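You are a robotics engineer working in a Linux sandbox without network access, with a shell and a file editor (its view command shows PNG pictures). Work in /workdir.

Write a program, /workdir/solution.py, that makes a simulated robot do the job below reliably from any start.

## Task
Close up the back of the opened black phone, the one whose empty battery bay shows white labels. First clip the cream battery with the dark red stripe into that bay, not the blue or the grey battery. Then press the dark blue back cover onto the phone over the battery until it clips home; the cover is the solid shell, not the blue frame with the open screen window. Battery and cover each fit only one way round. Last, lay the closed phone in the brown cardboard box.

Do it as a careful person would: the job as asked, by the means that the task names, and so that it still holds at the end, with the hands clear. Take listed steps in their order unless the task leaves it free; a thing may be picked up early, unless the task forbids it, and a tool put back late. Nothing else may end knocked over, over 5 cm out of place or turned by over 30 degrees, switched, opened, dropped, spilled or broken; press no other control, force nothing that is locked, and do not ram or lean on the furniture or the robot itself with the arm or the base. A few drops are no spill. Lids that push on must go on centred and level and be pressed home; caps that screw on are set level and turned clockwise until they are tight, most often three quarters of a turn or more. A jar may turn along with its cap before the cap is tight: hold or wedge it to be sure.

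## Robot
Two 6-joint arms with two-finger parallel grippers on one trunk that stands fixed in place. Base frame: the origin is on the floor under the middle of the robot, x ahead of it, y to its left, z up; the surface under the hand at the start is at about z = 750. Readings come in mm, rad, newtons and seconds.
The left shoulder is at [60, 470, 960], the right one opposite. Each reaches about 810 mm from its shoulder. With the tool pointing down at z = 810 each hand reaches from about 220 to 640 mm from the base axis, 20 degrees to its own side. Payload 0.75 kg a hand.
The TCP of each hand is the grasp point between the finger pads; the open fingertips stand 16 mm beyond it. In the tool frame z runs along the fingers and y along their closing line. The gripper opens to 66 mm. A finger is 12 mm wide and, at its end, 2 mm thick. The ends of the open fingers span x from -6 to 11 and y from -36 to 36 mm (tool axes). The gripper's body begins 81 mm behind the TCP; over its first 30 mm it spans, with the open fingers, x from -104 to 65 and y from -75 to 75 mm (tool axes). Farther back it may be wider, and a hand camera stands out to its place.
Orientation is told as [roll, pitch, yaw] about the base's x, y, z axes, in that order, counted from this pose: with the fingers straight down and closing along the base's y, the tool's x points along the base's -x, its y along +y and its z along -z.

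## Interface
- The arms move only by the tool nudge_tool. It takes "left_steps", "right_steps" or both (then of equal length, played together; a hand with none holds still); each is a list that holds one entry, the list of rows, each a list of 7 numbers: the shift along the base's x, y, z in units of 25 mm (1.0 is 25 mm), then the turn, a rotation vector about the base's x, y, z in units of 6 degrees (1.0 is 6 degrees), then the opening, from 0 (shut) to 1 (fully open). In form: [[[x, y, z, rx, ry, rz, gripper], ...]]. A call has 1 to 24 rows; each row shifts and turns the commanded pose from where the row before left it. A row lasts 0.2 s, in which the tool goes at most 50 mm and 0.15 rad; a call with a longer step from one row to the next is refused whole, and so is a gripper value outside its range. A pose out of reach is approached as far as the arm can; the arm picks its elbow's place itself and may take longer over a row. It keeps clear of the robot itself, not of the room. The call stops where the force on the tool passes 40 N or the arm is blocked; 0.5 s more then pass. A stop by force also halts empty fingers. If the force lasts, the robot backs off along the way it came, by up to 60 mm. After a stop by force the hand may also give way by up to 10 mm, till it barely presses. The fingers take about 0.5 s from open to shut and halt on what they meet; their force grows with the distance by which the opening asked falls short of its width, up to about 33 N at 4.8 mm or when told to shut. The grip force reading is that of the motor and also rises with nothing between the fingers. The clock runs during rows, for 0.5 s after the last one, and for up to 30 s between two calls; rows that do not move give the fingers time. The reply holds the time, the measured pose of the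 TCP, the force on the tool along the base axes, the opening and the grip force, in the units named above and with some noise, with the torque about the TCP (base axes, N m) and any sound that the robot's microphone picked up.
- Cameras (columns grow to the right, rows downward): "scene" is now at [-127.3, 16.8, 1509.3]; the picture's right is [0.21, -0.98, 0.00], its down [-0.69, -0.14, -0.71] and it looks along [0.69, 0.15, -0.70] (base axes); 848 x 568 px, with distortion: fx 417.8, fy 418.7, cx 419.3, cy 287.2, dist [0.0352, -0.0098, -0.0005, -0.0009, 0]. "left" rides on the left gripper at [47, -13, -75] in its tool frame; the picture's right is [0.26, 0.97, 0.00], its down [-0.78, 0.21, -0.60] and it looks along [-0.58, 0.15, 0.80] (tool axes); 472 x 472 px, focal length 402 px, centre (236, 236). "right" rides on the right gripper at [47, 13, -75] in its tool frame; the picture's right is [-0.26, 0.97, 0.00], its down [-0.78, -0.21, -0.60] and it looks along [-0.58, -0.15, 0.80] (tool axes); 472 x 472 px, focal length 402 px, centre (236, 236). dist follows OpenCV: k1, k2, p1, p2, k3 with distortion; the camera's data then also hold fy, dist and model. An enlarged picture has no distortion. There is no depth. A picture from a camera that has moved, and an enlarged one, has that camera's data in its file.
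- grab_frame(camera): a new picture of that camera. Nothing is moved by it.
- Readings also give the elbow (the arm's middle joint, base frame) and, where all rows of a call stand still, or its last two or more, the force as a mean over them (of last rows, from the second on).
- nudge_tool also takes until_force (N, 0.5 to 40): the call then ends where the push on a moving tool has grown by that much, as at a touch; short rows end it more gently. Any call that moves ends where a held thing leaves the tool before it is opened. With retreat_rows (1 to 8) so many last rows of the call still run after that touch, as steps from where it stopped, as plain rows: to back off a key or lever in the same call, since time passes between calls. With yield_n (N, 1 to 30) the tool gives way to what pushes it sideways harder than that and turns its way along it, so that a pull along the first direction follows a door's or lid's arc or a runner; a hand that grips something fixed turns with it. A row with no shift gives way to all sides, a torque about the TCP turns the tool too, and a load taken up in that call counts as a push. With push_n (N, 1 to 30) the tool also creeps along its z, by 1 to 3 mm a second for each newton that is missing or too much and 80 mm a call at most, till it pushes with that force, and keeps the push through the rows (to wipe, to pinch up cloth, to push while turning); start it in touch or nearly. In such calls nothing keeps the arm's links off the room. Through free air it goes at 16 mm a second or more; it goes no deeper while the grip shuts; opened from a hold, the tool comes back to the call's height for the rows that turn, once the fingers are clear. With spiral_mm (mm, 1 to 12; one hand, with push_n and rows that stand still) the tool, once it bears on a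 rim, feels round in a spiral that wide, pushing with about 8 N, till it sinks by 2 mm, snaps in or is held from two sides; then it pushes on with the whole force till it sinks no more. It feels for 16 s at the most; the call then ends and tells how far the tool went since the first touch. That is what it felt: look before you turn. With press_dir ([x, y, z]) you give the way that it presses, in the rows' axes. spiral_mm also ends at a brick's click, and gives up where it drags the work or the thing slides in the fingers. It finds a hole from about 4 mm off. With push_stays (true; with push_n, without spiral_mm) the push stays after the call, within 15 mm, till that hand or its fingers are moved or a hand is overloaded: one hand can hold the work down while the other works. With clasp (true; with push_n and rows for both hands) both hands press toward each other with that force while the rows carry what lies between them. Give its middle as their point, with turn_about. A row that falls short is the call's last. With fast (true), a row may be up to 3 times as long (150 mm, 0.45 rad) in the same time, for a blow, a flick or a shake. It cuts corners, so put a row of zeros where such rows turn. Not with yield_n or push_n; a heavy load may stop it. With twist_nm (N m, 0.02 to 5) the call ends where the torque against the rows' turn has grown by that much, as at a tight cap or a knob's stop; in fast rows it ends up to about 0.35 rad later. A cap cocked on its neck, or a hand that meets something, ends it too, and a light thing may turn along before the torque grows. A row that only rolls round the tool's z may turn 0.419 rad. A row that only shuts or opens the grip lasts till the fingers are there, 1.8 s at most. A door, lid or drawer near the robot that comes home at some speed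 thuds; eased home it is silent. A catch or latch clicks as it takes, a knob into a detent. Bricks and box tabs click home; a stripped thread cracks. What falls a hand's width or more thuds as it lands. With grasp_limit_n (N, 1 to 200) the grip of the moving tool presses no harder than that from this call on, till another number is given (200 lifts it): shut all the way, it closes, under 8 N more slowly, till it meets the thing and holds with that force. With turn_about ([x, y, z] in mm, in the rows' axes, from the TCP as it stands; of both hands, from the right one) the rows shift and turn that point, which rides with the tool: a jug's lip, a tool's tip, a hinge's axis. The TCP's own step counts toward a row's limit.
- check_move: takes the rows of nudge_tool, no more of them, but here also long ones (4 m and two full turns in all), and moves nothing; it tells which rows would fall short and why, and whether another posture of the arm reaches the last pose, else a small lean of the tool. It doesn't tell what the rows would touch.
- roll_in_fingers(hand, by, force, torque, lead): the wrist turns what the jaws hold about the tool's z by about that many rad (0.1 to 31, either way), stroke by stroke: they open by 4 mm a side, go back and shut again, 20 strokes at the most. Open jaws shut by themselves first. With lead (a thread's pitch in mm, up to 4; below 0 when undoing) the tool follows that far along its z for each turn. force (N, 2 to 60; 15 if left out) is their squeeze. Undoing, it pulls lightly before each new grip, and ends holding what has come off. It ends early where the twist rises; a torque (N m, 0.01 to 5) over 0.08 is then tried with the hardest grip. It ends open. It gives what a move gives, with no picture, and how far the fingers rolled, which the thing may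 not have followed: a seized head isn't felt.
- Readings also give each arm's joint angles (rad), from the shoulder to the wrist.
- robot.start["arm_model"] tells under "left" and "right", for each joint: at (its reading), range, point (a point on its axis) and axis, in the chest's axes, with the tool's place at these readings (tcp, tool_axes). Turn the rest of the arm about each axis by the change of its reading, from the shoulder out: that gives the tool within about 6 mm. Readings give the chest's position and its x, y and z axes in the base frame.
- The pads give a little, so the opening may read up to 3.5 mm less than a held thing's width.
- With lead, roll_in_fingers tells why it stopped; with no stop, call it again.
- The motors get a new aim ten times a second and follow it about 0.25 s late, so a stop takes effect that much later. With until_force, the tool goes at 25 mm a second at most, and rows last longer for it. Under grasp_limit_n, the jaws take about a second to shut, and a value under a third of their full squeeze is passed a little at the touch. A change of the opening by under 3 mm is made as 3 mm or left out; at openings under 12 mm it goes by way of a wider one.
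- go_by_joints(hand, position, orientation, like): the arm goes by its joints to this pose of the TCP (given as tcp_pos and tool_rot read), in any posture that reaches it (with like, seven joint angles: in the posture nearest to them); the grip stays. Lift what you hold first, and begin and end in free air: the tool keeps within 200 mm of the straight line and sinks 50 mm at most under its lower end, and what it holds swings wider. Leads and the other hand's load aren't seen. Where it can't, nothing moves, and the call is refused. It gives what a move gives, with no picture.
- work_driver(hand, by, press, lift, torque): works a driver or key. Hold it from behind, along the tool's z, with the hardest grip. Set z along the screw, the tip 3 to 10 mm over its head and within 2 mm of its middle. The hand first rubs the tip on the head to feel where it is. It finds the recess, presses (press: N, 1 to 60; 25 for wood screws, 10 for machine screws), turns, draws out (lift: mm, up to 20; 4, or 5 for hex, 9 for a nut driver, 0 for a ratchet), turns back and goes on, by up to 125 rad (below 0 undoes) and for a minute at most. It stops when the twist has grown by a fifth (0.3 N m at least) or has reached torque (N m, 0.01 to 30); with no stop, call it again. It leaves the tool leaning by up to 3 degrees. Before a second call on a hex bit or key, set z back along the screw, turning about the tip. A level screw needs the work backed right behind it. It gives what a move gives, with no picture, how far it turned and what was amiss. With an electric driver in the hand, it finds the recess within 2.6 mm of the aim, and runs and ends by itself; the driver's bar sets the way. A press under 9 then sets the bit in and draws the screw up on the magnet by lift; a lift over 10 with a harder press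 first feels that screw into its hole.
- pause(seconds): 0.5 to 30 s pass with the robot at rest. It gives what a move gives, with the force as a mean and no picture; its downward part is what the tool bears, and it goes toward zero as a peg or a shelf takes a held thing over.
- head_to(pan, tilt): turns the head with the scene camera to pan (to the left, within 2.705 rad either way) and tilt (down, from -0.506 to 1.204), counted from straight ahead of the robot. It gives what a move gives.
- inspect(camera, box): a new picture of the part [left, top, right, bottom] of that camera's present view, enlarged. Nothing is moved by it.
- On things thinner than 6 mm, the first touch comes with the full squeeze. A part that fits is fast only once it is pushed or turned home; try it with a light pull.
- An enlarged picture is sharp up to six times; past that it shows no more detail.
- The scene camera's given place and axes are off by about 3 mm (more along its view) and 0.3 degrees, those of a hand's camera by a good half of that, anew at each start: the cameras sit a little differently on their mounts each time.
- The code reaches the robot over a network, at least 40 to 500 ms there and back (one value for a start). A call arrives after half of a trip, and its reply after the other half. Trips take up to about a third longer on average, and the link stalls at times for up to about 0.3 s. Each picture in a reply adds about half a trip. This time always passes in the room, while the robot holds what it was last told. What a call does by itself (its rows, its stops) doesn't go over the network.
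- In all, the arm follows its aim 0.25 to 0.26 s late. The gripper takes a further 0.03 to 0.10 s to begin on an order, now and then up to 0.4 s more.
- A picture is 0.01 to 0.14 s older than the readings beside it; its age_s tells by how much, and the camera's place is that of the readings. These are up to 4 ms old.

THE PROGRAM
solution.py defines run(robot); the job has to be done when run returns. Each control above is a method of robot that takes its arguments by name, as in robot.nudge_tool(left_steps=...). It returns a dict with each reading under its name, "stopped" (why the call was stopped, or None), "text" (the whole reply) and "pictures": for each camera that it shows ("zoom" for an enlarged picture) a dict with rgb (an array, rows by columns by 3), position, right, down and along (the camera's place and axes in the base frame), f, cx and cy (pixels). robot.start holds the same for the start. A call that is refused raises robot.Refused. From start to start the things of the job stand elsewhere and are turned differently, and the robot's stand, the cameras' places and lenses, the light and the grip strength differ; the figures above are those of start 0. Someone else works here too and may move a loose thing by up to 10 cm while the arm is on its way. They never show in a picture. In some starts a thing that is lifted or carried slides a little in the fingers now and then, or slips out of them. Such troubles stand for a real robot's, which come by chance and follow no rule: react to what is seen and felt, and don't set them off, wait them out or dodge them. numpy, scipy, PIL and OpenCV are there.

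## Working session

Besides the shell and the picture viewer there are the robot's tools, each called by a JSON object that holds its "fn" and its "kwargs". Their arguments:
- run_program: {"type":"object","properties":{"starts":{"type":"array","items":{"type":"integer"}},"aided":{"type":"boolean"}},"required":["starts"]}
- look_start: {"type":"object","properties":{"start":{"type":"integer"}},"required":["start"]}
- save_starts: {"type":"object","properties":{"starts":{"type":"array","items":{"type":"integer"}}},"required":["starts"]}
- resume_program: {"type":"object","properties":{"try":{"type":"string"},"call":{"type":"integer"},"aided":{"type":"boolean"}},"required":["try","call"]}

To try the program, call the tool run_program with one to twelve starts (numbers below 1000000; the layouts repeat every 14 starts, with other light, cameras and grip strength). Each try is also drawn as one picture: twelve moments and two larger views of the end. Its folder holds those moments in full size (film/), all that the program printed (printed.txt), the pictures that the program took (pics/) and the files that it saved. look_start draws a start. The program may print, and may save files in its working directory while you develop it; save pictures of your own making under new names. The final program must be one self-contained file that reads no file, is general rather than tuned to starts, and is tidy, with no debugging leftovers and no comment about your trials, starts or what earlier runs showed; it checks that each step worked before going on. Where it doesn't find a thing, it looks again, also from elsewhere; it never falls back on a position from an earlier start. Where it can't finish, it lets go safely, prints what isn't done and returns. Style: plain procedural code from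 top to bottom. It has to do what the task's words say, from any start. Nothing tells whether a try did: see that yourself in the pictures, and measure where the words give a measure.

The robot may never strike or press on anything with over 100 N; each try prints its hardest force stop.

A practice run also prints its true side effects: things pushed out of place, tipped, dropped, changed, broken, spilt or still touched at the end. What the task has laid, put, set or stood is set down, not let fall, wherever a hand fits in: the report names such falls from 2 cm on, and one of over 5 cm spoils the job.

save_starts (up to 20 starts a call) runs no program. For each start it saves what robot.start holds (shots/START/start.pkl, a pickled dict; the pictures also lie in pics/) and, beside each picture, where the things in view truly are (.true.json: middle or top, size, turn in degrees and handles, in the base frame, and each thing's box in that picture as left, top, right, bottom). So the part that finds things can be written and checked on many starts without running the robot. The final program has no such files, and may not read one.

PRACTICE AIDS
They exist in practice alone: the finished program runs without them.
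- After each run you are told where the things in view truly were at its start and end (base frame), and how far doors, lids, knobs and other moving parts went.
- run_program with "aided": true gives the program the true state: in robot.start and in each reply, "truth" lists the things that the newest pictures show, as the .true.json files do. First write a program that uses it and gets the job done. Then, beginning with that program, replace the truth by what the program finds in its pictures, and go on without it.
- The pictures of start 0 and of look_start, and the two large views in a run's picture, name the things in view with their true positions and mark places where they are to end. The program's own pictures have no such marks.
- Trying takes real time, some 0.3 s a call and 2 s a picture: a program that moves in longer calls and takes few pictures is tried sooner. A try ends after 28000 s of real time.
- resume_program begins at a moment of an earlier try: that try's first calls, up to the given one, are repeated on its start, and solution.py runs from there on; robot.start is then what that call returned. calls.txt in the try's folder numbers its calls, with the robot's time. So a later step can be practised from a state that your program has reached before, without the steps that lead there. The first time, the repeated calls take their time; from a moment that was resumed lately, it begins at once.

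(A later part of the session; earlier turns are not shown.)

{"fn": "run_program", "kwargs": {"starts": [70,74,79,80,81,82,83,84,85,86,87,88], "aided": true}}

```text
start 70: the program ran to its end; ended at 361 s after 220 calls; force stops 0; side effects: none; picture: runs/057_start70/film.png
truly, at the start (base frame, mm): opened keypad phone middle [353.0, 26.0, 756.0], turned 151.0 degrees; box for repaired phones top [549.0, 42.0, 752.0], turned -176.0 degrees; phone back cover middle [350.0, 150.0, 781.0], turned 90.0 degrees; cream phone battery middle [350.0, -100.0, 788.0], turned 90.0 degrees; solder wire spool middle [366.0, 150.0, 763.0], turned 90.0 degrees; small transformer middle [354.0, -101.0, 767.0], turned 90.0 degrees; hot air station plug middle [460.0, 350.0, 783.0], turned 90.0 degrees; hot air station flex middle [463.0, 118.0, 757.0]; grey phone battery middle [495.0, 200.0, 753.0], turned 172.0 degrees; hot air heat knob middle [419.0, -252.0, 808.0], turned to -0.0 degrees (shut -120.0, open 120.0); blue phone battery middle [555.0, 175.0, 753.0], turned -160.0 degrees; charging hub plug middle [460.0, 447.0, 783.0], turned 90.0 degrees; hot air switch middle [424.0, -295.0, 807.0], turned to 12.0 degrees (shut 12.0, open -12.0); hot air station middle [495.0, -266.0, 817.0], turned -90.0 degrees; box for repaired phones middle [549.0, 42.0, 780.0], turned -176.0 degrees; green flux lid middle [280.0, 480.0, 771.0], turned 90.0 degrees
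truly, at the end (base frame, mm): opened keypad phone middle [536.0, 39.0, 759.0], turned -98.0 degrees; box for repaired phones top [548.0, 42.0, 752.0], turned -176.0 degrees; hot air switch middle [424.0, -295.0, 807.0], turned to 12.0 degrees (shut 12.0, open -12.0); hot air heat knob middle [419.0, -252.0, 808.0], turned to -0.0 degrees (shut -120.0, open 120.0); green flux lid middle [280.0, 480.0, 771.0], turned 90.0 degrees; flux jar middle [280.0, 480.0, 762.0], turned 90.0 degrees; hot air station plug middle [460.0, 350.0, 783.0], turned 90.0 degrees; solder wire spool middle [366.0, 150.0, 763.0], turned 90.0 degrees; hot air station middle [495.0, -266.0, 817.0], turned -90.0 degrees; charging hub plug middle [460.0, 447.0, 783.0], turned 90.0 degrees; small transformer middle [354.0, -100.0, 767.0], turned 90.0 degrees; parts tray middle [280.0, 600.0, 759.0], turned 90.0 degrees; grey phone battery middle [495.0, 200.0, 753.0], turned 172.0 degrees; hot air station flex middle [463.0, 118.0, 757.0]; hot air handpiece middle [534.0, -188.0, 795.0], turned -180.0 degrees; hot air cradle middle [543.0, -188.0, 780.0], turned 90.0 degrees
truly, parts that move: hot air heat knob turns from -120 (shut) to 120 (open) degrees: -0 at the start, -0 to -0 on the way, -0 at the end; hot air switch turns from 12 (shut) to -12 (open) degrees: 12 at the start, 12 to 12 on the way, 12 at the end

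start 74: the program ran to its end; ended at 383 s after 224 calls; force stops 0; side effects: none; picture: runs/057_start74/film.png
truly, at the start (base frame, mm): opened keypad phone middle [313.0, 2.0, 756.0], turned 72.0 degrees; box for repaired phones top [520.0, -27.0, 758.0], turned 76.0 degrees; cream phone battery middle [350.0, -100.0, 788.0], turned 90.0 degrees; small transformer middle [354.0, -101.0, 767.0], turned 90.0 degrees; hot air heat knob middle [419.0, -252.0, 808.0], turned to -0.0 degrees (shut -120.0, open 120.0); hot air switch middle [424.0, -295.0, 807.0], turned to 12.0 degrees (shut 12.0, open -12.0); hot air station middle [495.0, -266.0, 817.0], turned -90.0 degrees; phone back cover middle [350.0, 150.0, 781.0], turned 90.0 degrees; hot air handpiece middle [534.0, -188.0, 795.0], turned -180.0 degrees; solder wire spool middle [366.0, 150.0, 763.0], turned 90.0 degrees; box for repaired phones middle [522.0, -28.0, 785.0], turned 76.0 degrees; hot air cradle middle [543.0, -188.0, 780.0], turned 90.0 degrees; hot air station flex middle [462.0, 116.0, 758.0]; grey phone battery middle [495.0, 200.0, 753.0], turned 172.0 degrees; hot air station plug middle [460.0, 350.0, 783.0], turned 90.0 degrees; blue phone battery middle [555.0, 175.0, 753.0], turned -160.0 degrees
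truly, at the end (base frame, mm): opened keypad phone middle [270.0, -32.0, 756.0], turned 0.0 degrees; box for repaired phones top [520.0, -27.0, 758.0], turned 76.0 degrees; hot air switch middle [424.0, -295.0, 807.0], turned to 12.0 degrees (shut 12.0, open -12.0); green flux lid middle [280.0, 480.0, 771.0], turned 90.0 degrees; hot air heat knob middle [419.0, -252.0, 808.0], turned to -0.0 degrees (shut -120.0, open 120.0); flux jar middle [280.0, 480.0, 762.0], turned 90.0 degrees; hot air station plug middle [460.0, 350.0, 783.0], turned 90.0 degrees; solder wire spool middle [366.0, 150.0, 763.0], turned 90.0 degrees; hot air station middle [495.0, -266.0, 817.0], turned -90.0 degrees; small transformer middle [354.0, -101.0, 767.0], turned 90.0 degrees; parts tray middle [280.0, 600.0, 759.0], turned 90.0 degrees; grey phone battery middle [495.0, 200.0, 753.0], turned 172.0 degrees; phone back cover middle [270.0, -32.0, 759.0], turned 0.0 degrees; hot air station flex middle [462.0, 116.0, 758.0]; hot air handpiece middle [534.0, -188.0, 795.0], turned -180.0 degrees; hot air cradle middle [543.0, -188.0, 780.0], turned 90.0 degrees
truly, parts that move: hot air heat knob turns from -120 (shut) to 120 (open) degrees: -0 at the start, -0 to -0 on the way, -0 at the end; hot air switch turns from 12 (shut) to -12 (open) degrees: 12 at the start, 12 to 12 on the way, 12 at the end

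start 79: the program ran to its end; ended at 392 s after 274 calls; force stops 0; side effects: none; picture: runs/057_start79/film.png
truly, at the start (base frame, mm): opened keypad phone middle [287.0, 9.0, 756.0], turned -37.0 degrees; box for repaired phones top [557.0, -8.0, 752.0], turned -63.0 degrees; phone back cover middle [350.0, 150.0, 781.0], turned 90.0 degrees; solder wire spool middle [365.0, 150.0, 763.0], turned 90.0 degrees; cream phone battery middle [350.0, -100.0, 788.0], turned 90.0 degrees; hot air station flex middle [463.0, 118.0, 757.0]; small transformer middle [355.0, -100.0, 767.0], turned 90.0 degrees; hot air heat knob middle [419.0, -252.0, 808.0], turned to -0.0 degrees (shut -120.0, open 120.0); grey phone battery middle [495.0, 200.0, 753.0], turned 172.0 degrees; hot air switch middle [424.0, -295.0, 807.0], turned to 12.0 degrees (shut 12.0, open -12.0); hot air station middle [495.0, -266.0, 817.0], turned -90.0 degrees; hot air station plug middle [460.0, 350.0, 783.0], turned 90.0 degrees; blue phone battery middle [555.0, 175.0, 753.0], turned -160.0 degrees; hot air handpiece middle [534.0, -188.0, 795.0], turned -180.0 degrees; box for repaired phones middle [557.0, -8.0, 780.0], turned -63.0 degrees; hot air cradle middle [543.0, -188.0, 780.0], turned 90.0 degrees
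truly, at the end (base frame, mm): opened keypad phone middle [561.0, -25.0, 759.0], turned 117.0 degrees; box for repaired phones top [556.0, -8.0, 752.0], turned -63.0 degrees; hot air switch middle [424.0, -295.0, 807.0], turned to 12.0 degrees (shut 12.0, open -12.0); green flux lid middle [280.0, 480.0, 771.0], turned 90.0 degrees; hot air heat knob middle [419.0, -252.0, 808.0], turned to -0.0 degrees (shut -120.0, open 120.0); flux jar middle [280.0, 480.0, 762.0], turned 90.0 degrees; hot air station plug middle [460.0, 350.0, 783.0], turned 90.0 degrees; solder wire spool middle [365.0, 150.0, 763.0], turned 90.0 degrees; hot air station middle [495.0, -266.0, 817.0], turned -90.0 degrees; small transformer middle [355.0, -100.0, 767.0], turned 90.0 degrees; parts tray middle [280.0, 600.0, 759.0], turned 90.0 degrees; grey phone battery middle [495.0, 200.0, 753.0], turned 172.0 degrees; hot air station flex middle [463.0, 118.0, 757.0]; hot air handpiece middle [534.0, -188.0, 795.0], turned -180.0 degrees; hot air cradle middle [543.0, -188.0, 780.0], turned 90.0 degrees; blue phone battery middle [555.0, 175.0, 753.0], turned -160.0 degrees
truly, parts that move: hot air heat knob turns from -120 (shut) to 120 (open) degrees: -0 at the start, -0 to -0 on the way, -0 at the end; hot air switch turns from 12 (shut) to -12 (open) degrees: 12 at the start, 12 to 12 on the way, 12 at the end

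start 80: the program ran to its end; ended at 460 s after 300 calls; force stops 0; side effects: none; picture: runs/057_start80/film.png
truly, at the start (base frame, mm): opened keypad phone middle [263.0, 4.0, 756.0], turned 125.0 degrees; box for repaired phones top [550.0, 38.0, 752.0], turned -180.0 degrees; phone back cover middle [350.0, 150.0, 781.0], turned 90.0 degrees; solder wire spool middle [366.0, 150.0, 763.0], turned 90.0 degrees; cream phone battery middle [350.0, -100.0, 788.0], turned 90.0 degrees; small transformer middle [354.0, -101.0, 767.0], turned 90.0 degrees; hot air station flex middle [463.0, 118.0, 757.0]; hot air heat knob middle [419.0, -252.0, 808.0], turned to -0.0 degrees (shut -120.0, open 120.0); grey phone battery middle [495.0, 200.0, 753.0], turned 172.0 degrees; hot air station plug middle [460.0, 350.0, 783.0], turned 90.0 degrees; hot air switch middle [424.0, -295.0, 807.0], turned to 12.0 degrees (shut 12.0, open -12.0); hot air station middle [495.0, -266.0, 817.0], turned -90.0 degrees; blue phone battery middle [555.0, 175.0, 753.0], turned -160.0 degrees; box for repaired phones middle [550.0, 38.0, 780.0], turned -180.0 degrees; hot air handpiece middle [534.0, -188.0, 795.0], turned -180.0 degrees; charging hub plug middle [460.0, 447.0, 783.0], turned 90.0 degrees
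truly, at the end (base frame, mm): opened keypad phone middle [538.0, 35.0, 759.0], turned -99.0 degrees; box for repaired phones top [549.0, 38.0, 752.0], turned -180.0 degrees; hot air switch middle [424.0, -295.0, 807.0], turned to 12.0 degrees (shut 12.0, open -12.0); hot air heat knob middle [419.0, -252.0, 808.0], turned to -0.0 degrees (shut -120.0, open 120.0); green flux lid middle [280.0, 480.0, 771.0], turned 90.0 degrees; flux jar middle [280.0, 480.0, 762.0], turned 90.0 degrees; hot air station plug middle [460.0, 350.0, 783.0], turned 90.0 degrees; solder wire spool middle [366.0, 150.0, 763.0], turned 90.0 degrees; hot air station middle [495.0, -266.0, 817.0], turned -90.0 degrees; charging hub plug middle [460.0, 447.0, 783.0], turned 90.0 degrees; small transformer middle [354.0, -100.0, 767.0], turned 90.0 degrees; parts tray middle [280.0, 600.0, 759.0], turned 90.0 degrees; grey phone battery middle [495.0, 200.0, 753.0], turned 172.0 degrees; hot air station flex middle [463.0, 118.0, 757.0]; hot air handpiece middle [534.0, -188.0, 795.0], turned -180.0 degrees; hot air cradle middle [543.0, -188.0, 780.0], turned 90.0 degrees
truly, parts that move: hot air heat knob turns from -120 (shut) to 120 (open) degrees: -0 at the start, -0 to -0 on the way, -0 at the end; hot air switch turns from 12 (shut) to -12 (open) degrees: 12 at the start, 12 to 12 on the way, 12 at the end

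start 81: the program ran to its end; ended at 370 s after 226 calls; force stops 0; side effects: none; picture: runs/057_start81/film.png
truly, at the start (base frame, mm): opened keypad phone middle [358.0, -21.0, 756.0], turned 92.0 degrees; box for repaired phones top [593.0, -56.0, 758.0], turned -21.0 degrees; phone back cover middle [400.0, 100.0, 781.0], turned 90.0 degrees; solder wire spool middle [416.0, 100.0, 763.0], turned 90.0 degrees; cream phone battery middle [400.0, -150.0, 788.0], turned 90.0 degrees; hot air heat knob middle [469.0, -302.0, 808.0], turned to -0.0 degrees (shut -120.0, open 120.0); small transformer middle [405.0, -150.0, 767.0], turned 90.0 degrees; hot air station flex middle [513.0, 67.0, 758.0]; hot air switch middle [474.0, -345.0, 807.0], turned to 12.0 degrees (shut 12.0, open -12.0); hot air station middle [545.0, -316.0, 817.0], turned -90.0 degrees; grey phone battery middle [545.0, 150.0, 753.0], turned 172.0 degrees; hot air handpiece middle [584.0, -238.0, 795.0], turned -180.0 degrees; hot air station plug middle [510.0, 300.0, 783.0], turned 90.0 degrees; blue phone battery middle [605.0, 125.0, 753.0], turned -160.0 degrees; hot air cradle middle [593.0, -238.0, 780.0], turned 90.0 degrees; box for repaired phones middle [594.0, -57.0, 785.0], turned -21.0 degrees
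truly, at the end (base frame, mm): opened keypad phone middle [574.0, -47.0, 762.0], turned -22.0 degrees; box for repaired phones top [593.0, -58.0, 755.0], turned -22.0 degrees; green flux lid middle [330.0, 430.0, 771.0], turned 90.0 degrees; flux jar middle [330.0, 430.0, 762.0], turned 90.0 degrees; hot air heat knob middle [469.0, -302.0, 808.0], turned to -0.0 degrees (shut -120.0, open 120.0); hot air switch middle [474.0, -345.0, 807.0], turned to 12.0 degrees (shut 12.0, open -12.0); small transformer middle [405.0, -150.0, 767.0], turned 90.0 degrees; hot air station plug middle [510.0, 300.0, 783.0], turned 90.0 degrees; parts tray middle [330.0, 550.0, 759.0], turned 90.0 degrees; charging hub plug middle [510.0, 397.0, 783.0], turned 90.0 degrees; hot air station middle [545.0, -316.0, 817.0], turned -90.0 degrees; solder wire spool middle [416.0, 100.0, 763.0], turned 90.0 degrees; hot air handpiece middle [584.0, -238.0, 795.0], turned -180.0 degrees; grey phone battery middle [545.0, 150.0, 753.0], turned 172.0 degrees; hot air cradle middle [593.0, -238.0, 780.0], turned 90.0 degrees; hot air station flex middle [516.0, 61.0, 761.0]
truly, parts that move: hot air heat knob turns from -120 (shut) to 120 (open) degrees: -0 at the start, -0 to -0 on the way, -0 at the end; hot air switch turns from 12 (shut) to -12 (open) degrees: 12 at the start, 12 to 12 on the way, 12 at the end

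start 82: the program ran to its end; ended at 320 s after 197 calls; force stops 0; side effects: none; picture: runs/057_start82/film.png
truly, at the start (base frame, mm): opened keypad phone middle [297.0, 64.0, 756.0], turned 76.0 degrees; box for repaired phones top [535.0, 0.0, 752.0], turned 96.0 degrees; cream phone battery middle [350.0, -100.0, 788.0], turned 90.0 degrees; small transformer middle [355.0, -100.0, 767.0], turned 90.0 degrees; hot air heat knob middle [419.0, -252.0, 808.0], turned to -0.0 degrees (shut -120.0, open 120.0); hot air switch middle [424.0, -295.0, 807.0], turned to 12.0 degrees (shut 12.0, open -12.0); hot air station middle [495.0, -266.0, 817.0], turned -90.0 degrees; hot air handpiece middle [534.0, -188.0, 795.0], turned -180.0 degrees; box for repaired phones middle [535.0, 0.0, 780.0], turned 96.0 degrees; phone back cover middle [350.0, 150.0, 781.0], turned 90.0 degrees; hot air cradle middle [543.0, -188.0, 780.0], turned 90.0 degrees; solder wire spool middle [365.0, 150.0, 763.0], turned 90.0 degrees; hot air station flex middle [463.0, 118.0, 757.0]; grey phone battery middle [495.0, 200.0, 753.0], turned 172.0 degrees; blue phone battery middle [555.0, 175.0, 753.0], turned -160.0 degrees; hot air station plug middle [460.0, 350.0, 783.0], turned 90.0 degrees
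truly, at the end (base frame, mm): opened keypad phone middle [543.0, -26.0, 759.0], turned 94.0 degrees; box for repaired phones top [534.0, 0.0, 752.0], turned 96.0 degrees; hot air switch middle [424.0, -295.0, 807.0], turned to 12.0 degrees (shut 12.0, open -12.0); hot air heat knob middle [419.0, -252.0, 808.0], turned to -0.0 degrees (shut -120.0, open 120.0); green flux lid middle [280.0, 480.0, 771.0], turned 90.0 degrees; flux jar middle [280.0, 480.0, 762.0], turned 90.0 degrees; hot air station plug middle [460.0, 350.0, 783.0], turned 90.0 degrees; solder wire spool middle [365.0, 150.0, 763.0], turned 90.0 degrees; hot air station middle [495.0, -266.0, 817.0], turned -90.0 degrees; charging hub plug middle [460.0, 447.0, 783.0], turned 90.0 degrees; small transformer middle [355.0, -100.0, 767.0], turned 90.0 degrees; parts tray middle [280.0, 600.0, 759.0], turned 90.0 degrees; grey phone battery middle [495.0, 200.0, 753.0], turned 172.0 degrees; hot air station flex middle [463.0, 118.0, 757.0]; hot air handpiece middle [534.0, -188.0, 795.0], turned -180.0 degrees; hot air cradle middle [543.0, -188.0, 780.0], turned 90.0 degrees
truly, parts that move: hot air heat knob turns from -120 (shut) to 120 (open) degrees: -0 at the start, -0 to -0 on the way, -0 at the end; hot air switch turns from 12 (shut) to -12 (open) degrees: 12 at the start, 12 to 12 on the way, 12 at the end

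start 83: the program ran to its end; ended at 356 s after 192 calls; force stops 0; side effects: none; picture: runs/057_start83/film.png
truly, at the start (base frame, mm): opened keypad phone middle [330.0, 14.0, 756.0], turned 89.0 degrees; box for repaired phones top [505.0, 11.0, 757.0], turned -87.0 degrees; cream phone battery middle [350.0, -50.0, 788.0], turned 90.0 degrees; small transformer middle [354.0, -51.0, 767.0], turned 90.0 degrees; phone back cover middle [350.0, 200.0, 781.0], turned 90.0 degrees; hot air heat knob middle [419.0, -202.0, 808.0], turned to -0.0 degrees (shut -120.0, open 120.0); solder wire spool middle [366.0, 200.0, 763.0], turned 90.0 degrees; hot air station plug middle [460.0, 400.0, 783.0], turned 90.0 degrees; hot air switch middle [424.0, -245.0, 807.0], turned to 12.0 degrees (shut 12.0, open -12.0); hot air station middle [495.0, -216.0, 817.0], turned -90.0 degrees; hot air station flex middle [465.0, 167.0, 760.0]; grey phone battery middle [495.0, 250.0, 753.0], turned 172.0 degrees; box for repaired phones middle [506.0, 11.0, 785.0], turned -87.0 degrees; hot air handpiece middle [534.0, -138.0, 795.0], turned -180.0 degrees; blue phone battery middle [555.0, 225.0, 753.0], turned -160.0 degrees; hot air cradle middle [543.0, -138.0, 780.0], turned 90.0 degrees
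truly, at the end (base frame, mm): opened keypad phone middle [506.0, 24.0, 762.0], turned -86.0 degrees; box for repaired phones top [503.0, 10.0, 756.0], turned -86.0 degrees; hot air switch middle [424.0, -245.0, 807.0], turned to 12.0 degrees (shut 12.0, open -12.0); solder wire spool middle [366.0, 200.0, 763.0], turned 90.0 degrees; hot air heat knob middle [419.0, -202.0, 808.0], turned to -0.0 degrees (shut -120.0, open 120.0); green flux lid middle [280.0, 530.0, 771.0], turned 90.0 degrees; hot air station plug middle [460.0, 400.0, 783.0], turned 90.0 degrees; flux jar middle [280.0, 530.0, 762.0], turned 90.0 degrees; hot air station middle [495.0, -216.0, 817.0], turned -90.0 degrees; charging hub plug middle [460.0, 497.0, 783.0], turned 90.0 degrees; grey phone battery middle [495.0, 250.0, 753.0], turned 172.0 degrees; hot air station flex middle [464.0, 167.0, 760.0]; small transformer middle [354.0, -50.0, 767.0], turned 90.0 degrees; black phone charger middle [460.0, 594.0, 792.0], turned 90.0 degrees; blue phone battery middle [555.0, 225.0, 753.0], turned -160.0 degrees; parts tray middle [280.0, 650.0, 759.0], turned 90.0 degrees
truly, parts that move: hot air heat knob turns from -120 (shut) to 120 (open) degrees: -0 at the start, -0 to -0 on the way, -0 at the end; hot air switch turns from 12 (shut) to -12 (open) degrees: 12 at the start, 12 to 12 on the way, 12 at the end

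start 84: the program ran to its end; ended at 324 s after 197 calls; force stops 0; side effects: none; picture: runs/057_start84/film.png
truly, at the start (base frame, mm): opened keypad phone middle [353.0, 26.0, 756.0], turned 151.0 degrees; box for repaired phones top [549.0, 42.0, 752.0], turned -176.0 degrees; hot air heat knob middle [419.0, -252.0, 808.0], turned to -0.0 degrees (shut -120.0, open 120.0); cream phone battery middle [350.0, -100.0, 788.0], turned 90.0 degrees; hot air switch middle [424.0, -295.0, 807.0], turned to 12.0 degrees (shut 12.0, open -12.0); hot air station middle [495.0, -266.0, 817.0], turned -90.0 degrees; small transformer middle [354.0, -101.0, 767.0], turned 90.0 degrees; phone back cover middle [350.0, 150.0, 781.0], turned 90.0 degrees; hot air handpiece middle [534.0, -188.0, 795.0], turned -180.0 degrees; hot air station plug middle [460.0, 350.0, 783.0], turned 90.0 degrees; solder wire spool middle [366.0, 150.0, 763.0], turned 90.0 degrees; grey phone battery middle [495.0, 200.0, 753.0], turned 172.0 degrees; hot air cradle middle [543.0, -188.0, 780.0], turned 90.0 degrees; hot air station flex middle [463.0, 118.0, 757.0]; blue phone battery middle [555.0, 175.0, 753.0], turned -160.0 degrees; charging hub plug middle [460.0, 447.0, 783.0], turned 90.0 degrees
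truly, at the end (base frame, mm): opened keypad phone middle [544.0, 31.0, 759.0], turned -99.0 degrees; box for repaired phones top [549.0, 39.0, 752.0], turned -176.0 degrees; hot air switch middle [424.0, -295.0, 807.0], turned to 12.0 degrees (shut 12.0, open -12.0); green flux lid middle [280.0, 480.0, 771.0], turned 90.0 degrees; hot air heat knob middle [419.0, -252.0, 808.0], turned to -0.0 degrees (shut -120.0, open 120.0); flux jar middle [280.0, 480.0, 762.0], turned 90.0 degrees; hot air station plug middle [460.0, 350.0, 783.0], turned 90.0 degrees; solder wire spool middle [366.0, 150.0, 763.0], turned 90.0 degrees; hot air station middle [495.0, -266.0, 817.0], turned -90.0 degrees; charging hub plug middle [460.0, 447.0, 783.0], turned 90.0 degrees; small transformer middle [354.0, -100.0, 767.0], turned 90.0 degrees; grey phone battery middle [495.0, 200.0, 753.0], turned 172.0 degrees; parts tray middle [280.0, 600.0, 759.0], turned 90.0 degrees; hot air station flex middle [463.0, 118.0, 757.0]; hot air handpiece middle [534.0, -188.0, 795.0], turned -180.0 degrees; hot air cradle middle [543.0, -188.0, 780.0], turned 90.0 degrees
truly, parts that move: hot air heat knob turns from -120 (shut) to 120 (open) degrees: -0 at the start, -0 to -0 on the way, -0 at the end; hot air switch turns from 12 (shut) to -12 (open) degrees: 12 at the start, 12 to 12 on the way, 12 at the end

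start 85: the program ran to its end; ended at 587 s after 422 calls; force stops 0; side effects: none; picture: runs/057_start85/film.png
truly, at the start (base frame, mm): opened keypad phone middle [285.0, 116.0, 756.0], turned 105.0 degrees; box for repaired phones top [615.0, 85.0, 752.0], turned 90.0 degrees; cream phone battery middle [400.0, -50.0, 788.0], turned 90.0 degrees; small transformer middle [404.0, -51.0, 767.0], turned 90.0 degrees; phone back cover middle [400.0, 200.0, 781.0], turned 90.0 degrees; hot air heat knob middle [469.0, -202.0, 808.0], turned to -0.0 degrees (shut -120.0, open 120.0); solder wire spool middle [416.0, 200.0, 763.0], turned 90.0 degrees; hot air switch middle [474.0, -245.0, 807.0], turned to 12.0 degrees (shut 12.0, open -12.0); hot air station middle [545.0, -216.0, 817.0], turned -90.0 degrees; hot air station flex middle [513.0, 168.0, 757.0]; hot air station plug middle [510.0, 400.0, 783.0], turned 90.0 degrees; grey phone battery middle [545.0, 250.0, 753.0], turned 172.0 degrees; hot air handpiece middle [584.0, -138.0, 795.0], turned -180.0 degrees; hot air cradle middle [593.0, -138.0, 780.0], turned 90.0 degrees; blue phone battery middle [605.0, 225.0, 753.0], turned -160.0 degrees; charging hub plug middle [510.0, 497.0, 783.0], turned 90.0 degrees
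truly, at the end (base frame, mm): opened keypad phone middle [615.0, 105.0, 759.0], turned -91.0 degrees; box for repaired phones top [614.0, 86.0, 752.0], turned 90.0 degrees; hot air switch middle [474.0, -245.0, 807.0], turned to 12.0 degrees (shut 12.0, open -12.0); solder wire spool middle [416.0, 200.0, 763.0], turned 90.0 degrees; green flux lid middle [330.0, 530.0, 771.0], turned 90.0 degrees; hot air heat knob middle [469.0, -202.0, 808.0], turned to -0.0 degrees (shut -120.0, open 120.0); flux jar middle [330.0, 530.0, 762.0], turned 90.0 degrees; hot air station plug middle [510.0, 400.0, 783.0], turned 90.0 degrees; hot air station middle [545.0, -216.0, 817.0], turned -90.0 degrees; small transformer middle [404.0, -50.0, 767.0], turned 90.0 degrees; grey phone battery middle [545.0, 250.0, 753.0], turned 172.0 degrees; hot air station flex middle [513.0, 168.0, 757.0]; parts tray middle [330.0, 650.0, 759.0], turned 90.0 degrees; blue phone battery middle [605.0, 225.0, 753.0], turned -160.0 degrees; hot air handpiece middle [584.0, -138.0, 795.0], turned -180.0 degrees; hot air cradle middle [593.0, -138.0, 780.0], turned 90.0 degrees
truly, parts that move: hot air heat knob turns from -120 (shut) to 120 (open) degrees: -0 at the start, -0 to -0 on the way, -0 at the end; hot air switch turns from 12 (shut) to -12 (open) degrees: 12 at the start, 12 to 12 on the way, 12 at the end; tweezer leg turns from 0 (shut) to 3 (open) degrees: -0 at the start, -0 to -0 on the way, -0 at the end

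start 86: the program ran to its end; ended at 347 s after 200 calls; force stops 0; side effects: none; picture: runs/057_start86/film.png
truly, at the start (base frame, mm): opened keypad phone middle [311.0, -18.0, 756.0], turned 81.0 degrees; box for repaired phones top [557.0, -44.0, 752.0], turned -10.0 degrees; cream phone battery middle [350.0, -100.0, 788.0], turned 90.0 degrees; small transformer middle [354.0, -101.0, 767.0], turned 90.0 degrees; hot air heat knob middle [419.0, -252.0, 808.0], turned to -0.0 degrees (shut -120.0, open 120.0); hot air switch middle [424.0, -295.0, 807.0], turned to 12.0 degrees (shut 12.0, open -12.0); hot air station middle [495.0, -266.0, 817.0], turned -90.0 degrees; hot air handpiece middle [534.0, -188.0, 795.0], turned -180.0 degrees; phone back cover middle [350.0, 150.0, 781.0], turned 90.0 degrees; hot air cradle middle [543.0, -188.0, 780.0], turned 90.0 degrees; solder wire spool middle [366.0, 150.0, 763.0], turned 90.0 degrees; box for repaired phones middle [557.0, -44.0, 780.0], turned -10.0 degrees; hot air station flex middle [463.0, 118.0, 757.0]; grey phone battery middle [495.0, 200.0, 753.0], turned 172.0 degrees; hot air station plug middle [460.0, 350.0, 783.0], turned 90.0 degrees; blue phone battery middle [555.0, 175.0, 753.0], turned -160.0 degrees
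truly, at the end (base frame, mm): opened keypad phone middle [547.0, -41.0, 759.0], turned 90.0 degrees; box for repaired phones top [557.0, -44.0, 752.0], turned -10.0 degrees; hot air switch middle [424.0, -295.0, 807.0], turned to 12.0 degrees (shut 12.0, open -12.0); green flux lid middle [280.0, 480.0, 771.0], turned 90.0 degrees; hot air heat knob middle [419.0, -252.0, 808.0], turned to -0.0 degrees (shut -120.0, open 120.0); flux jar middle [280.0, 480.0, 762.0], turned 90.0 degrees; hot air station plug middle [460.0, 350.0, 783.0], turned 90.0 degrees; solder wire spool middle [366.0, 150.0, 763.0], turned 90.0 degrees; hot air station middle [495.0, -266.0, 817.0], turned -90.0 degrees; small transformer middle [354.0, -100.0, 767.0], turned 90.0 degrees; parts tray middle [280.0, 600.0, 759.0], turned 90.0 degrees; grey phone battery middle [495.0, 200.0, 753.0], turned 172.0 degrees; hot air station flex middle [463.0, 118.0, 757.0]; hot air handpiece middle [534.0, -188.0, 795.0], turned -180.0 degrees; hot air cradle middle [543.0, -188.0, 780.0], turned 90.0 degrees; blue phone battery middle [555.0, 175.0, 753.0], turned -160.0 degrees
truly, parts that move: hot air heat knob turns from -120 (shut) to 120 (open) degrees: -0 at the start, -0 to -0 on the way, -0 at the end; hot air switch turns from 12 (shut) to -12 (open) degrees: 12 at the start, 12 to 12 on the way, 12 at the end

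start 87: the program ran to its end; ended at 379 s after 255 calls; force stops 0; side effects: none; picture: runs/057_start87/film.png
truly, at the start (base frame, mm): opened keypad phone middle [313.0, 17.0, 756.0], turned 64.0 degrees; box for repaired phones top [581.0, -29.0, 752.0], turned 102.0 degrees; cream phone battery middle [350.0, -100.0, 788.0], turned 90.0 degrees; small transformer middle [354.0, -101.0, 767.0], turned 90.0 degrees; hot air heat knob middle [419.0, -252.0, 808.0], turned to -0.0 degrees (shut -120.0, open 120.0); phone back cover middle [350.0, 150.0, 781.0], turned 90.0 degrees; hot air switch middle [424.0, -295.0, 807.0], turned to 12.0 degrees (shut 12.0, open -12.0); hot air station middle [495.0, -266.0, 817.0], turned -90.0 degrees; solder wire spool middle [366.0, 150.0, 763.0], turned 90.0 degrees; hot air handpiece middle [534.0, -188.0, 795.0], turned -180.0 degrees; hot air station flex middle [463.0, 118.0, 757.0]; hot air cradle middle [543.0, -188.0, 780.0], turned 90.0 degrees; hot air station plug middle [460.0, 350.0, 783.0], turned 90.0 degrees; grey phone battery middle [495.0, 200.0, 753.0], turned 172.0 degrees; box for repaired phones middle [581.0, -29.0, 780.0], turned 102.0 degrees; blue phone battery middle [555.0, 175.0, 753.0], turned -160.0 degrees
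truly, at the end (base frame, mm): opened keypad phone middle [591.0, -48.0, 759.0], turned 104.0 degrees; box for repaired phones top [580.0, -29.0, 752.0], turned 102.0 degrees; hot air switch middle [424.0, -295.0, 807.0], turned to 12.0 degrees (shut 12.0, open -12.0); green flux lid middle [280.0, 480.0, 771.0], turned 90.0 degrees; hot air heat knob middle [419.0, -252.0, 808.0], turned to -0.0 degrees (shut -120.0, open 120.0); flux jar middle [280.0, 480.0, 762.0], turned 90.0 degrees; hot air station plug middle [460.0, 350.0, 783.0], turned 90.0 degrees; solder wire spool middle [366.0, 150.0, 763.0], turned 90.0 degrees; hot air station middle [495.0, -266.0, 817.0], turned -90.0 degrees; charging hub plug middle [460.0, 447.0, 783.0], turned 90.0 degrees; small transformer middle [354.0, -101.0, 767.0], turned 90.0 degrees; parts tray middle [280.0, 600.0, 759.0], turned 90.0 degrees; grey phone battery middle [495.0, 200.0, 753.0], turned 172.0 degrees; hot air station flex middle [463.0, 118.0, 757.0]; hot air handpiece middle [534.0, -188.0, 795.0], turned -180.0 degrees; hot air cradle middle [543.0, -188.0, 780.0], turned 90.0 degrees
truly, parts that move: hot air heat knob turns from -120 (shut) to 120 (open) degrees: -0 at the start, -0 to -0 on the way, -0 at the end; hot air switch turns from 12 (shut) to -12 (open) degrees: 12 at the start, 12 to 12 on the way, 12 at the end; meter hold button slides from 0 (shut) to 2 (open) mm: -0 at the start, -0 to -0 on the way, -0 at the end

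start 88: the program ran to its end; ended at 321 s after 216 calls; force stops 0; side effects: none; picture: runs/057_start88/film.png
truly, at the start (base frame, mm): opened keypad phone middle [313.0, 2.0, 756.0], turned 72.0 degrees; box for repaired phones top [520.0, -27.0, 758.0], turned 76.0 degrees; phone back cover middle [350.0, 150.0, 781.0], turned 90.0 degrees; cream phone battery middle [350.0, -100.0, 788.0], turned 90.0 degrees; solder wire spool middle [365.0, 150.0, 763.0], turned 90.0 degrees; small transformer middle [355.0, -100.0, 767.0], turned 90.0 degrees; hot air station plug middle [460.0, 350.0, 783.0], turned 90.0 degrees; hot air heat knob middle [419.0, -252.0, 808.0], turned to -0.0 degrees (shut -120.0, open 120.0); hot air station flex middle [462.0, 117.0, 758.0]; grey phone battery middle [495.0, 200.0, 753.0], turned 172.0 degrees; hot air switch middle [424.0, -295.0, 807.0], turned to 12.0 degrees (shut 12.0, open -12.0); hot air station middle [495.0, -266.0, 817.0], turned -90.0 degrees; blue phone battery middle [555.0, 175.0, 753.0], turned -160.0 degrees; box for repaired phones middle [522.0, -28.0, 785.0], turned 76.0 degrees; hot air handpiece middle [534.0, -188.0, 795.0], turned -180.0 degrees; charging hub plug middle [460.0, 447.0, 783.0], turned 90.0 degrees
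truly, at the end (base frame, mm): opened keypad phone middle [528.0, -48.0, 768.0], turned -23.0 degrees; box for repaired phones top [520.0, -29.0, 764.0], turned 75.0 degrees; hot air switch middle [424.0, -295.0, 807.0], turned to 12.0 degrees (shut 12.0, open -12.0); green flux lid middle [280.0, 480.0, 771.0], turned 90.0 degrees; hot air heat knob middle [419.0, -252.0, 808.0], turned to -0.0 degrees (shut -120.0, open 120.0); flux jar middle [280.0, 480.0, 762.0], turned 90.0 degrees; hot air station plug middle [460.0, 350.0, 783.0], turned 90.0 degrees; hot air station middle [495.0, -266.0, 817.0], turned -90.0 degrees; solder wire spool middle [365.0, 150.0, 763.0], turned 90.0 degrees; charging hub plug middle [460.0, 447.0, 783.0], turned 90.0 degrees; small transformer middle [355.0, -100.0, 767.0], turned 90.0 degrees; parts tray middle [280.0, 600.0, 759.0], turned 90.0 degrees; grey phone battery middle [495.0, 200.0, 753.0], turned 172.0 degrees; hot air station flex middle [462.0, 117.0, 759.0]; hot air handpiece middle [534.0, -188.0, 795.0], turned -180.0 degrees; hot air cradle middle [543.0, -188.0, 780.0], turned 90.0 degrees
truly, parts that move: hot air heat knob turns from -120 (shut) to 120 (open) degrees: -0 at the start, -0 to -0 on the way, -0 at the end; hot air switch turns from 12 (shut) to -12 (open) degrees: 12 at the start, 12 to 12 on the way, 12 at the end
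```

```bash
cd /workdir; python3 sum.py 057 12 | grep -vE "^ SEAT (battery|cover) .* t1$" | cut -c1-170
```

```text
== 057_start70 220 360.6 s nu reach: 0 troubles: 1 DONE
! #180 left STOP SLIP
 TRUTH phone[295, -13, 756] y-100 t1 cover[295, -13, 759] y-100 t1 battery[292, -35, 758] y-99 t1
 lies [-6.6 -8 -44.2] [-1.3 0.6 167.8]
== 057_start74 224 382.6 s nu reach: 0 troubles: 6 NOT DONE
! #178 right STOP SLIP
 TRUTH phone[366, -39, 773] y-99 t19 battery[363, -59, 783] y-99 t19 cover[366, -38, 776] y-99 t19
! #182 the right arm cannot reach [372 -21 856]
! #190 the right arm cannot reach [372 -21 855]
! #194 the right arm cannot reach [372 -21 856]
! #210 the right arm cannot reach [367 -25 790]
Not done: lay the phone in the box
== 057_start79 274 392.2 s nu reach: 0 troubles: 1 DONE
! #100 the battery did not clip in
 TRUTH phone[278, -5, 756] y-87 t1 cover[350, 150, 781] y0 t0 battery[260, -175, 753] y-60 t0
 lies [-15 1.8 -45.8] [-0.3 -0.2 -91.1]
== 057_start80 300 460.4 s nu reach: 0 troubles: 2 DONE
! #122 left STOP SLIP
 TRUTH phone[274, -11, 756] y-90 t1 cover[300, 111, 754] y-33 t0 battery[274, -32, 758] y-91 t1
 SEAT cover [6 0.1] true [-4 1 4] y1 t3
 SEAT cover [5.8 -0.1] true [-4 0 4] y0 t3
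! #259 left STOP SLIP
 TRUTH phone[289, -28, 756] y-92 t1 cover[289, -28, 759] y-91 t1 battery[288, -50, 758] y-93 t1
 lies [9.9 7 -42.6] [-0.1 1.1 -8.6]
== 057_start81 226 370.3 s nu reach: 0 troubles: 1 DONE
 SEAT cover [0.8 6.3] true [0 -4 4] y1 t7
! #180 right STOP SLIP
 TRUTH phone[348, -30, 756] y-95 t1 cover[348, -29, 759] y-95 t1 battery[346, -51, 758] y-96 t1
 BYSTANDER box for repaired phones # 218 [594 -57 785 -21] -> [592 -57 782 -22]
 lies [18.1 4 -43.9] [-0.4 -0.2 89.4]
== 057_start82 197 319.6 s nu reach: 1 troubles: 0 DONE
 lies [15.6 -1.8 -42.3] [-0.3 -1.1 87.2]
== 057_start83 192 355.8 s nu reach: 0 troubles: 0 DONE
 BYSTANDER box for repaired phones # 182 [506 11 785 -87] -> [502 12 783 -87]
 lies [-18.4 -1.5 -40.2] [-0.1 -1.1 -88.4]
== 057_start84 197 324.0 s nu reach: 0 troubles: 0 DONE
 BYSTANDER box for repaired phones # 192 [549 42 780 -176] -> [549 39 780 -176]
 lies [6.3 12 -43.7] [0.6 1 -12.5]
== 057_start85 422 587.0 s nu reach: 0 troubles: 5 DONE
! #29 left STOP SLIP
 TRUTH phone[287, 2, 756] y-80 t1 battery[400, -50, 788] y0 t0 cover[400, 200, 781] y0 t0
! #89 the battery did not clip in
 TRUTH phone[296, 5, 756] y-78 t1 battery[275, -159, 753] y-59 t0 cover[400, 200, 781] y0 t0
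! #120 right STOP SLIP
 TRUTH phone[301, 8, 756] y-78 t1 battery[275, -159, 753] y-59 t0 cover[400, 200, 781] y0 t0
! #244 left STOP SLIP
 TRUTH phone[279, -22, 756] y-90 t1 battery[279, -44, 758] y-89 t1 cover[310, 122, 754] y-61 t0
! #282 left STOP SLIP
 TRUTH phone[279, -22, 756] y-90 t1 battery[279, -44, 758] y-89 t1 cover[260, 82, 760] y-94 t5
== 057_start86 200 347.0 s nu reach: 0 troubles: 0 DONE
 lies [-9.7 2.7 -42.4] [-1.4 -0.9 9.1]
== 057_start87 255 379.0 s nu reach: 0 troubles: 3 DONE
! #29 right STOP SLIP
 TRUTH phone[286, -22, 756] y-68 t1 battery[350, -100, 788] y0 t0 cover[350, 150, 781] y0 t0
! #48 right STOP SLIP
 TRUTH phone[287, -21, 756] y-69 t1 battery[350, -100, 788] y0 t0 cover[350, 150, 781] y0 t0
! #69 right STOP SLIP
 TRUTH phone[293, -14, 756] y-60 t1 battery[350, -100, 788] y0 t0 cover[350, 150, 781] y0 t0
 lies [-14.5 -0.3 -41] [0.8 -1 -87.8]
== 057_start88 216 321.4 s nu reach: 0 troubles: 0 DONE
 SEAT battery [1.2 -1.8 4.7] [-10.1 -1.6 -1.9] true [0 -2 5] y-1 t11
 BYSTANDER box for repaired phones # 210 [522 -28 785 76] -> [519 -31 787 75]
 BYSTANDER box for repaired phones # 213 [519 -31 787 75] -> [519 -32 791 75]
 lies [14.1 6.5 -37.4] [-1 6.2 -10.1]
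```

```bash
cd /workdir; awk '/STEP lay/{c=1} c' runs/057_start74/out.txt | grep -vE "press|off plan|moved|miss|KEPT" | cut -c1-170 | head -50; ls runs/057_start74/state*
```

```text
   STEP lay the phone in the box
  [54] #162 box [528.8 -31.  811. ] rpy [  -3.7   -0.6 -103.9] body:1.00 
  [55] #163 closed phone [277.8 -43.6 761.6] rpy [ -1.5  -0.3 -89.5] body:1.00 windows:0.88 
   laying right [ 10.7   7.5 -46.6] rpy [-0.  25.  -9.9] 0 [0.669, 0.995, 0.986, 0.264, 0.81, 2.48]
  [56] #167 closed phone [279.1 -40.1 761.8] rpy [ -0.3   1.4 -89.6] body:1.00 
  [57] #170 closed phone [278.  -40.  761.1] rpy [  0.4  -0.9 -89.2] body:1.00 
  [58] #172 closed phone [277.8 -40.7 761. ] rpy [  0.   -0.4 -89.3] body:1.00 windows:1.00 
  [59] #174 closed phone [277.4 -40.3 761.1] rpy [  0.   -0.4 -89.3] body:1.00 windows:1.00 
  [60] #177 closed phone [277.2 -39.  774.8] rpy [  0.1  -0.5 -89.3] body:1.00 windows:1.00 
   # 178 256.9 stopped in row 12 (right hand): the held thing left the tool; the commanded pose is now the measured one ['stopped in row 12 (right hand): the held thing l
Trouble while trying to lay the phone in the box: the right arm was stopped: stopped in row 12 (right hand): the held thing left the tool; the commanded pose is now the m
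   TRUTH phone[366, -39, 773] yaw -99 tilt 19 battery[363, -59, 783] yaw -99 tilt 19 cover[366, -38, 776] yaw -99 tilt 19
  [61] #181 box [528.7 -31.1 811.1] rpy [  -3.7   -0.6 -103.9] body:1.00 
  [62] #182 closed phone [367.7 -42.  780.9] rpy [ -1.3  -7.  -89.7] body:0.78 windows:0.73 
  [63] #182 closed phone [364.7 -41.7 785.3] rpy [ -1.4 -11.5 -92.8] body:0.76 windows:0.79 
  [64] #182 closed phone [368.7 -39.5 779.2] rpy [  1.4 -20.1 -99.6] body:0.92 windows:0.95 
   laying right [ 10.7   7.5 -46.6] rpy [ -0.  25. -10.] 0 [0.662, 0.989, 1.003, 0.301, 0.792, 2.453]
Trouble while trying to lay the phone in the box: the right arm cannot reach [372. -21. 856.]
   TRUTH phone[366, -39, 773] yaw -99 tilt 19 battery[363, -59, 783] yaw -99 tilt 19 cover[366, -38, 776] yaw -99 tilt 19
  [65] #185 box [528.7 -31.1 811.1] rpy [ 3.7  0.6 76.1] body:1.00 
  [66] #186 closed phone [367.9 -42.1 780.6] rpy [ -1.2  -7.  -89.7] body:0.81 windows:0.72 
  [67] #186 closed phone [362.9 -41.7 787.9] rpy [ -1.5 -12.9 -93.9] body:0.80 windows:0.77 
  [68] #186 closed phone [369.  -39.5 778.8] rpy [  1.5 -20.1 -99.6] body:0.96 windows:0.95 
   laying right [-10.7  -7.5 -46.6] rpy [  0.  25. 170.] 0 [0.662, 0.989, 1.003, 0.301, 0.792, 2.453]
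Trouble while trying to lay the phone in the box: the right arm cannot reach [372. -21. 856.]
   TRUTH phone[366, -39, 773] yaw -99 tilt 19 battery[363, -59, 783] yaw -99 tilt 19 cover[366, -38, 776] yaw -99 tilt 19
  [69] #189 box [528.7 -31.1 811.2] rpy [ 3.7  0.6 76.1] body:1.00 
  [70] #190 closed phone [368.2 -42.1 780.2] rpy [ -1.2  -6.5 -89.4] body:0.80 windows:0.74 
  [71] #190 closed phone [367.4 -42.1 781.4] rpy [ -1.4  -7.9 -90.3] body:0.80 windows:0.78 
  [72] #190 closed phone [369.6 -39.6 777.9] rpy [  1.6 -19.9 -99.4] body:0.93 windows:0.95 
   laying right [-10.7  -7.5 -46.6] rpy [  0.  25. 170.] 0 [0.662, 0.989, 1.003, 0.301, 0.792, 2.453]
Trouble while trying to lay the phone in the box: the right arm cannot reach [372. -21. 855.]
   TRUTH phone[366, -39, 773] yaw -99 tilt 19 battery[363, -59, 783] yaw -99 tilt 19 cover[366, -38, 776] yaw -99 tilt 19
  [73] #193 box [528.7 -31.1 811.2] rpy [  -3.7   -0.6 -103.9] body:1.00 
  [74] #194 closed phone [368.2 -42.2 780.2] rpy [ -1.2  -6.6 -89.5] body:0.80 windows:0.74 
  [75] #194 closed phone [369.3 -39.5 778.4] rpy [  1.5 -20.  -99.5] body:0.94 windows:0.93 
   laying right [ 10.7   7.5 -46.6] rpy [ -0.  25. -10.] 0 [0.663, 0.989, 1.003, 0.301, 0.792, 2.453]
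Trouble while trying to lay the phone in the box: the right arm cannot reach [372. -21. 856.]
   TRUTH phone[366, -39, 773] yaw -99 tilt 19 battery[363, -59, 783] yaw -99 tilt 19 cover[366, -38, 776] yaw -99 tilt 19
  [76] #197 box [528.7 -31.1 811.2] rpy [  -3.7   -0.6 -103.9] body:1.00 
  [77] #198 closed phone [368.5 -42.2 779.9] rpy [ -1.4  -6.8 -89.6] body:0.78 windows:0.73 
  [78] #198 closed phone [361.6 -42.2 789.9] rpy [ -2.4 -10.1 -91.8] body:0.80 windows:0.81 
   laying right [ 10.7   7.5 -46.6] rpy [  0.  25. -10.] 0 [0.663, 0.989, 1.004, 0.301, 0.792, 2.453]
  [79] #203 closed phone [371.5 -38.4 780.2] rpy [   0.9  -18.7 -100. ] body:1.00 
  [80] #206 closed phone [370.7 -37.2 779.6] rpy [   1.5  -19.5 -100.1] body:1.00 
  [81] #208 closed phone [370.3 -37.2 779.4] rpy [   1.4  -19.5 -100.1] body:1.00 windows:1.00 
  [82] #210 closed phone [369.9 -37.5 779.6] rpy [   1.5  -19.5 -100. ] body:1.00 windows:1.00 
Trouble while trying to lay the phone in the box: the right arm cannot reach [367. -25. 790.]
   TRUTH phone[366, -39, 773] yaw -99 tilt 19 battery[363, -59, 783] yaw -99 tilt 19 cover[366, -38, 776] yaw -99 tilt 19
Not done: lay the phone in the box
runs/057_start74/state_battery_tucked_84.pkl
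runs/057_start74/state_cover_tucked_142.pkl
runs/057_start74/state_step0_11.pkl
runs/057_start74/state_step1_97.pkl
runs/057_start74/state_step2_159.pkl
runs/057_start74/state_trouble_179.pkl
runs/057_start74/state_trouble_184.pkl
runs/057_start74/state_trouble_188.pkl
runs/057_start74/state_trouble_192.pkl
runs/057_start74/state_trouble_196.pkl
```

```bash
cd /workdir; cat mains/slips.py; cat mock.py | head -60
```

```text
_play=play
DROPS={}
def play(hand,rows):
    load=arms[hand].get('load')
    if load in DROPS and DROPS[load] and arms[hand]['opening']==0 and np.any(np.array(rows)[:,:6]):
        goal=world['bodies']['phone'][0][:3,3] if load!='closed phone' and 'phone' in world['bodies'] else world['bodies']['box end 1'][0][:3,3]/2+world['bodies']['box end -1'][0][:3,3]/2
        if load=='battery': goal=apply(world['bodies']['phone'][0],[22,0,0])
        p=tool_pose(hand)[:3,3]+25*np.cumsum(np.array(rows)[:,:3],axis=0)
        d=norm((p-goal)[:,:2],axis=1); want=DROPS[load][0]
        hit=np.flatnonzero(d<want) if want>0 else np.flatnonzero(norm((p-p[0])[:,:2],axis=1)>-want)
        if len(hit):
            DROPS[load].pop(0); k=hit[0]+1
            _play(hand,rows[:k]+still_rows(hand,1)); arms[hand]['opening']=min(66,float(reading(hand,'opening'))+8); _play(hand,still_rows(hand,2))
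            arms[hand]['load']=None
            raise Trouble('FORCED the held thing left the tool')
    _play(hand,rows)
def test(robot):
    begin(robot); rng=np.random.default_rng(int(robot.start['left_tcp_pos'][0]*10))
    DROPS.update(battery=[rng.choice([rng.uniform(18,55),-rng.uniform(14,35)])],cover=[rng.choice([rng.uniform(20,110),rng.uniform(20,110),-rng.uniform(25,60)])])
    log(DROPS); work(robot)
"""python3 mock.py layout [thing x y yaw roll pitch]  : offline smoke test of solution logic with perfect vision"""
import sys,glob,json,pickle,types,numpy as np,time
src=''.join(open(f).read() for f in sorted(glob.glob('/workdir/src/[a-z]_*.py')))
def trial(layout,over=None,verbose=False):
    G={}; exec(src,G); g=types.SimpleNamespace(**G); shift,turn,inv,norm=g.shift,g.turn,g.inv,g.norm
    start=pickle.load(open(f'shots/{layout}/start.pkl','rb')); T={}
    for f in glob.glob(f'shots/{layout}/pics/*.true.json'):
        j=json.load(open(f))
        for t in (j if isinstance(j,list) else j.get('things',j.get('truth'))):
            if 'centre' in t: T[t['name']]=t
    T.setdefault('box for repaired phones',{'centre':[581,-29,780],'yaw':102})
    P={k:shift(*T[n]['centre'][:2],z)@turn(z=T[n]['yaw']-90) for k,n,z in (('phone','opened keypad phone',760.5),('battery','cream phone battery',790),('cover','phone back cover',784),('box','box for repaired phones',810))}
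    S={'held':None,'clip':set(),'calls':0,'minelbow':9,'log':[]}
    def flat(n,p):
        f=g.upper_face(n,p) if p[2,2]<-0.7 else np.eye(4); q=g.level(p@f); q[2,3]=750+g.size_of(n)[2]; return q@inv(f)
    def key(name): return 'cover' if name=='closed phone' else name.split()[-1]
    class R:
        class Refused(Exception): pass
        def __init__(s):
            s.start=start; s.q={h:np.array(start[h+'_joint angles'])[g.JOINTS] for h in g.HANDS}; s.c={h:s.q[h].copy() for h in g.HANDS}; s.o={h:66. for h in g.HANDS}
        def tool(s,h): return g.forward(h,s.q[h])[0]
        def rep(s,**k):
            r={'stopped':None,**k}; S['calls']+=1
            for h in g.HANDS:
                t=s.tool(h); r[h+'_tcp_pos']=t[:3,3]; r[h+'_tool_rot']=g.Rotation.from_matrix((t@g.DOWN)[:3,:3]).as_euler('xyz'); r[h+'_opening']=s.o[h]
                r[h+'_joint angles']=np.insert(s.q[h],2,0); r[h+'_contact_force']=[0,0,30.]; r[h+'_elbow']=[140,400*g.SIDE[h],1240]
            return r
        def pic(s,c):
            p=dict(start['pictures'][c])
            if c!='scene':
                m=s.tool(c)@g.arms[c]['given mount']; p.update(position=m[:3,3],right=m[:3,0],down=m[:3,1],along=m[:3,2])
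            return p
        def grab_frame(s,camera): return s.rep(pictures={camera:s.pic(camera)})
        def inspect(s,camera,box): return s.rep(pictures={'zoom':s.pic('scene')})
        def check_move(s,**k): return {'text':'every row is in reach'}
        def head_to(s,**k): return s.rep()
        def nudge_tool(s,**k):
            h='left' if 'left_steps' in k else 'right'; heard=''
            for row in k[h+'_steps'][0]:
                assert norm(row[:3])<=2.001 and norm(row[3:6])*np.pi/30<=0.1501 and 0<=row[6]<=1,row
                c=g.forward(h,s.c[h])[0]; c=g.placed(c[:3,3]+25*np.array(row[:3]),g.turn(*6*np.array(row[3:6]))@c)
                q=g.solve(h,c,s.c[h]); assert q is not None,'IK'
                s.c[h]=q; w=g.friction(h,q); s.q[h]=np.clip(s.q[h],q-w,q+w); t=s.tool(h); S['minelbow']=min(S['minelbow'],s.q[h][2])
                if S['held'] and S['held'][0]==h:
                    for n,rel in S['held'][1].items(): P[n]=t@rel
                    if 'cover' in S['clip'] and P['cover'][0,3]>440 and g.lowest('closed phone',P['cover'])<752:
                        new=g.level(P['cover'])@inv(P['cover'])
                        for n in S['held'][1]: P[n]=new@P[n]; S['held'][1][n]=inv(t)@P[n]
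                    if row[6]>0:
                        n=S['held'][2]; new=g.level(P[n])
                        if n!='phone' and 'cover' not in S['clip'] and norm((P['phone']@g.PARTS[n]['home']-new)[:2,3])<10: new=P['phone']@g.PARTS[n]['home']
                        elif 'cover' in S['clip']: new[2,3]=762
                        else: new=flat(n,P[n])
                        d=new@inv(P[n])
                        for m in S['held'][1]: P[m]=d@P[m]
                        S['held']=None
                    else: continue
                s.o[h]=66*row[6]
                if row[6]==0 and g.arms[h]['load']:
                    n=key(g.arms[h]['load']); group={n}|(S['clip']|{'phone'} if n=='phone' or n in S['clip'] else set())
```

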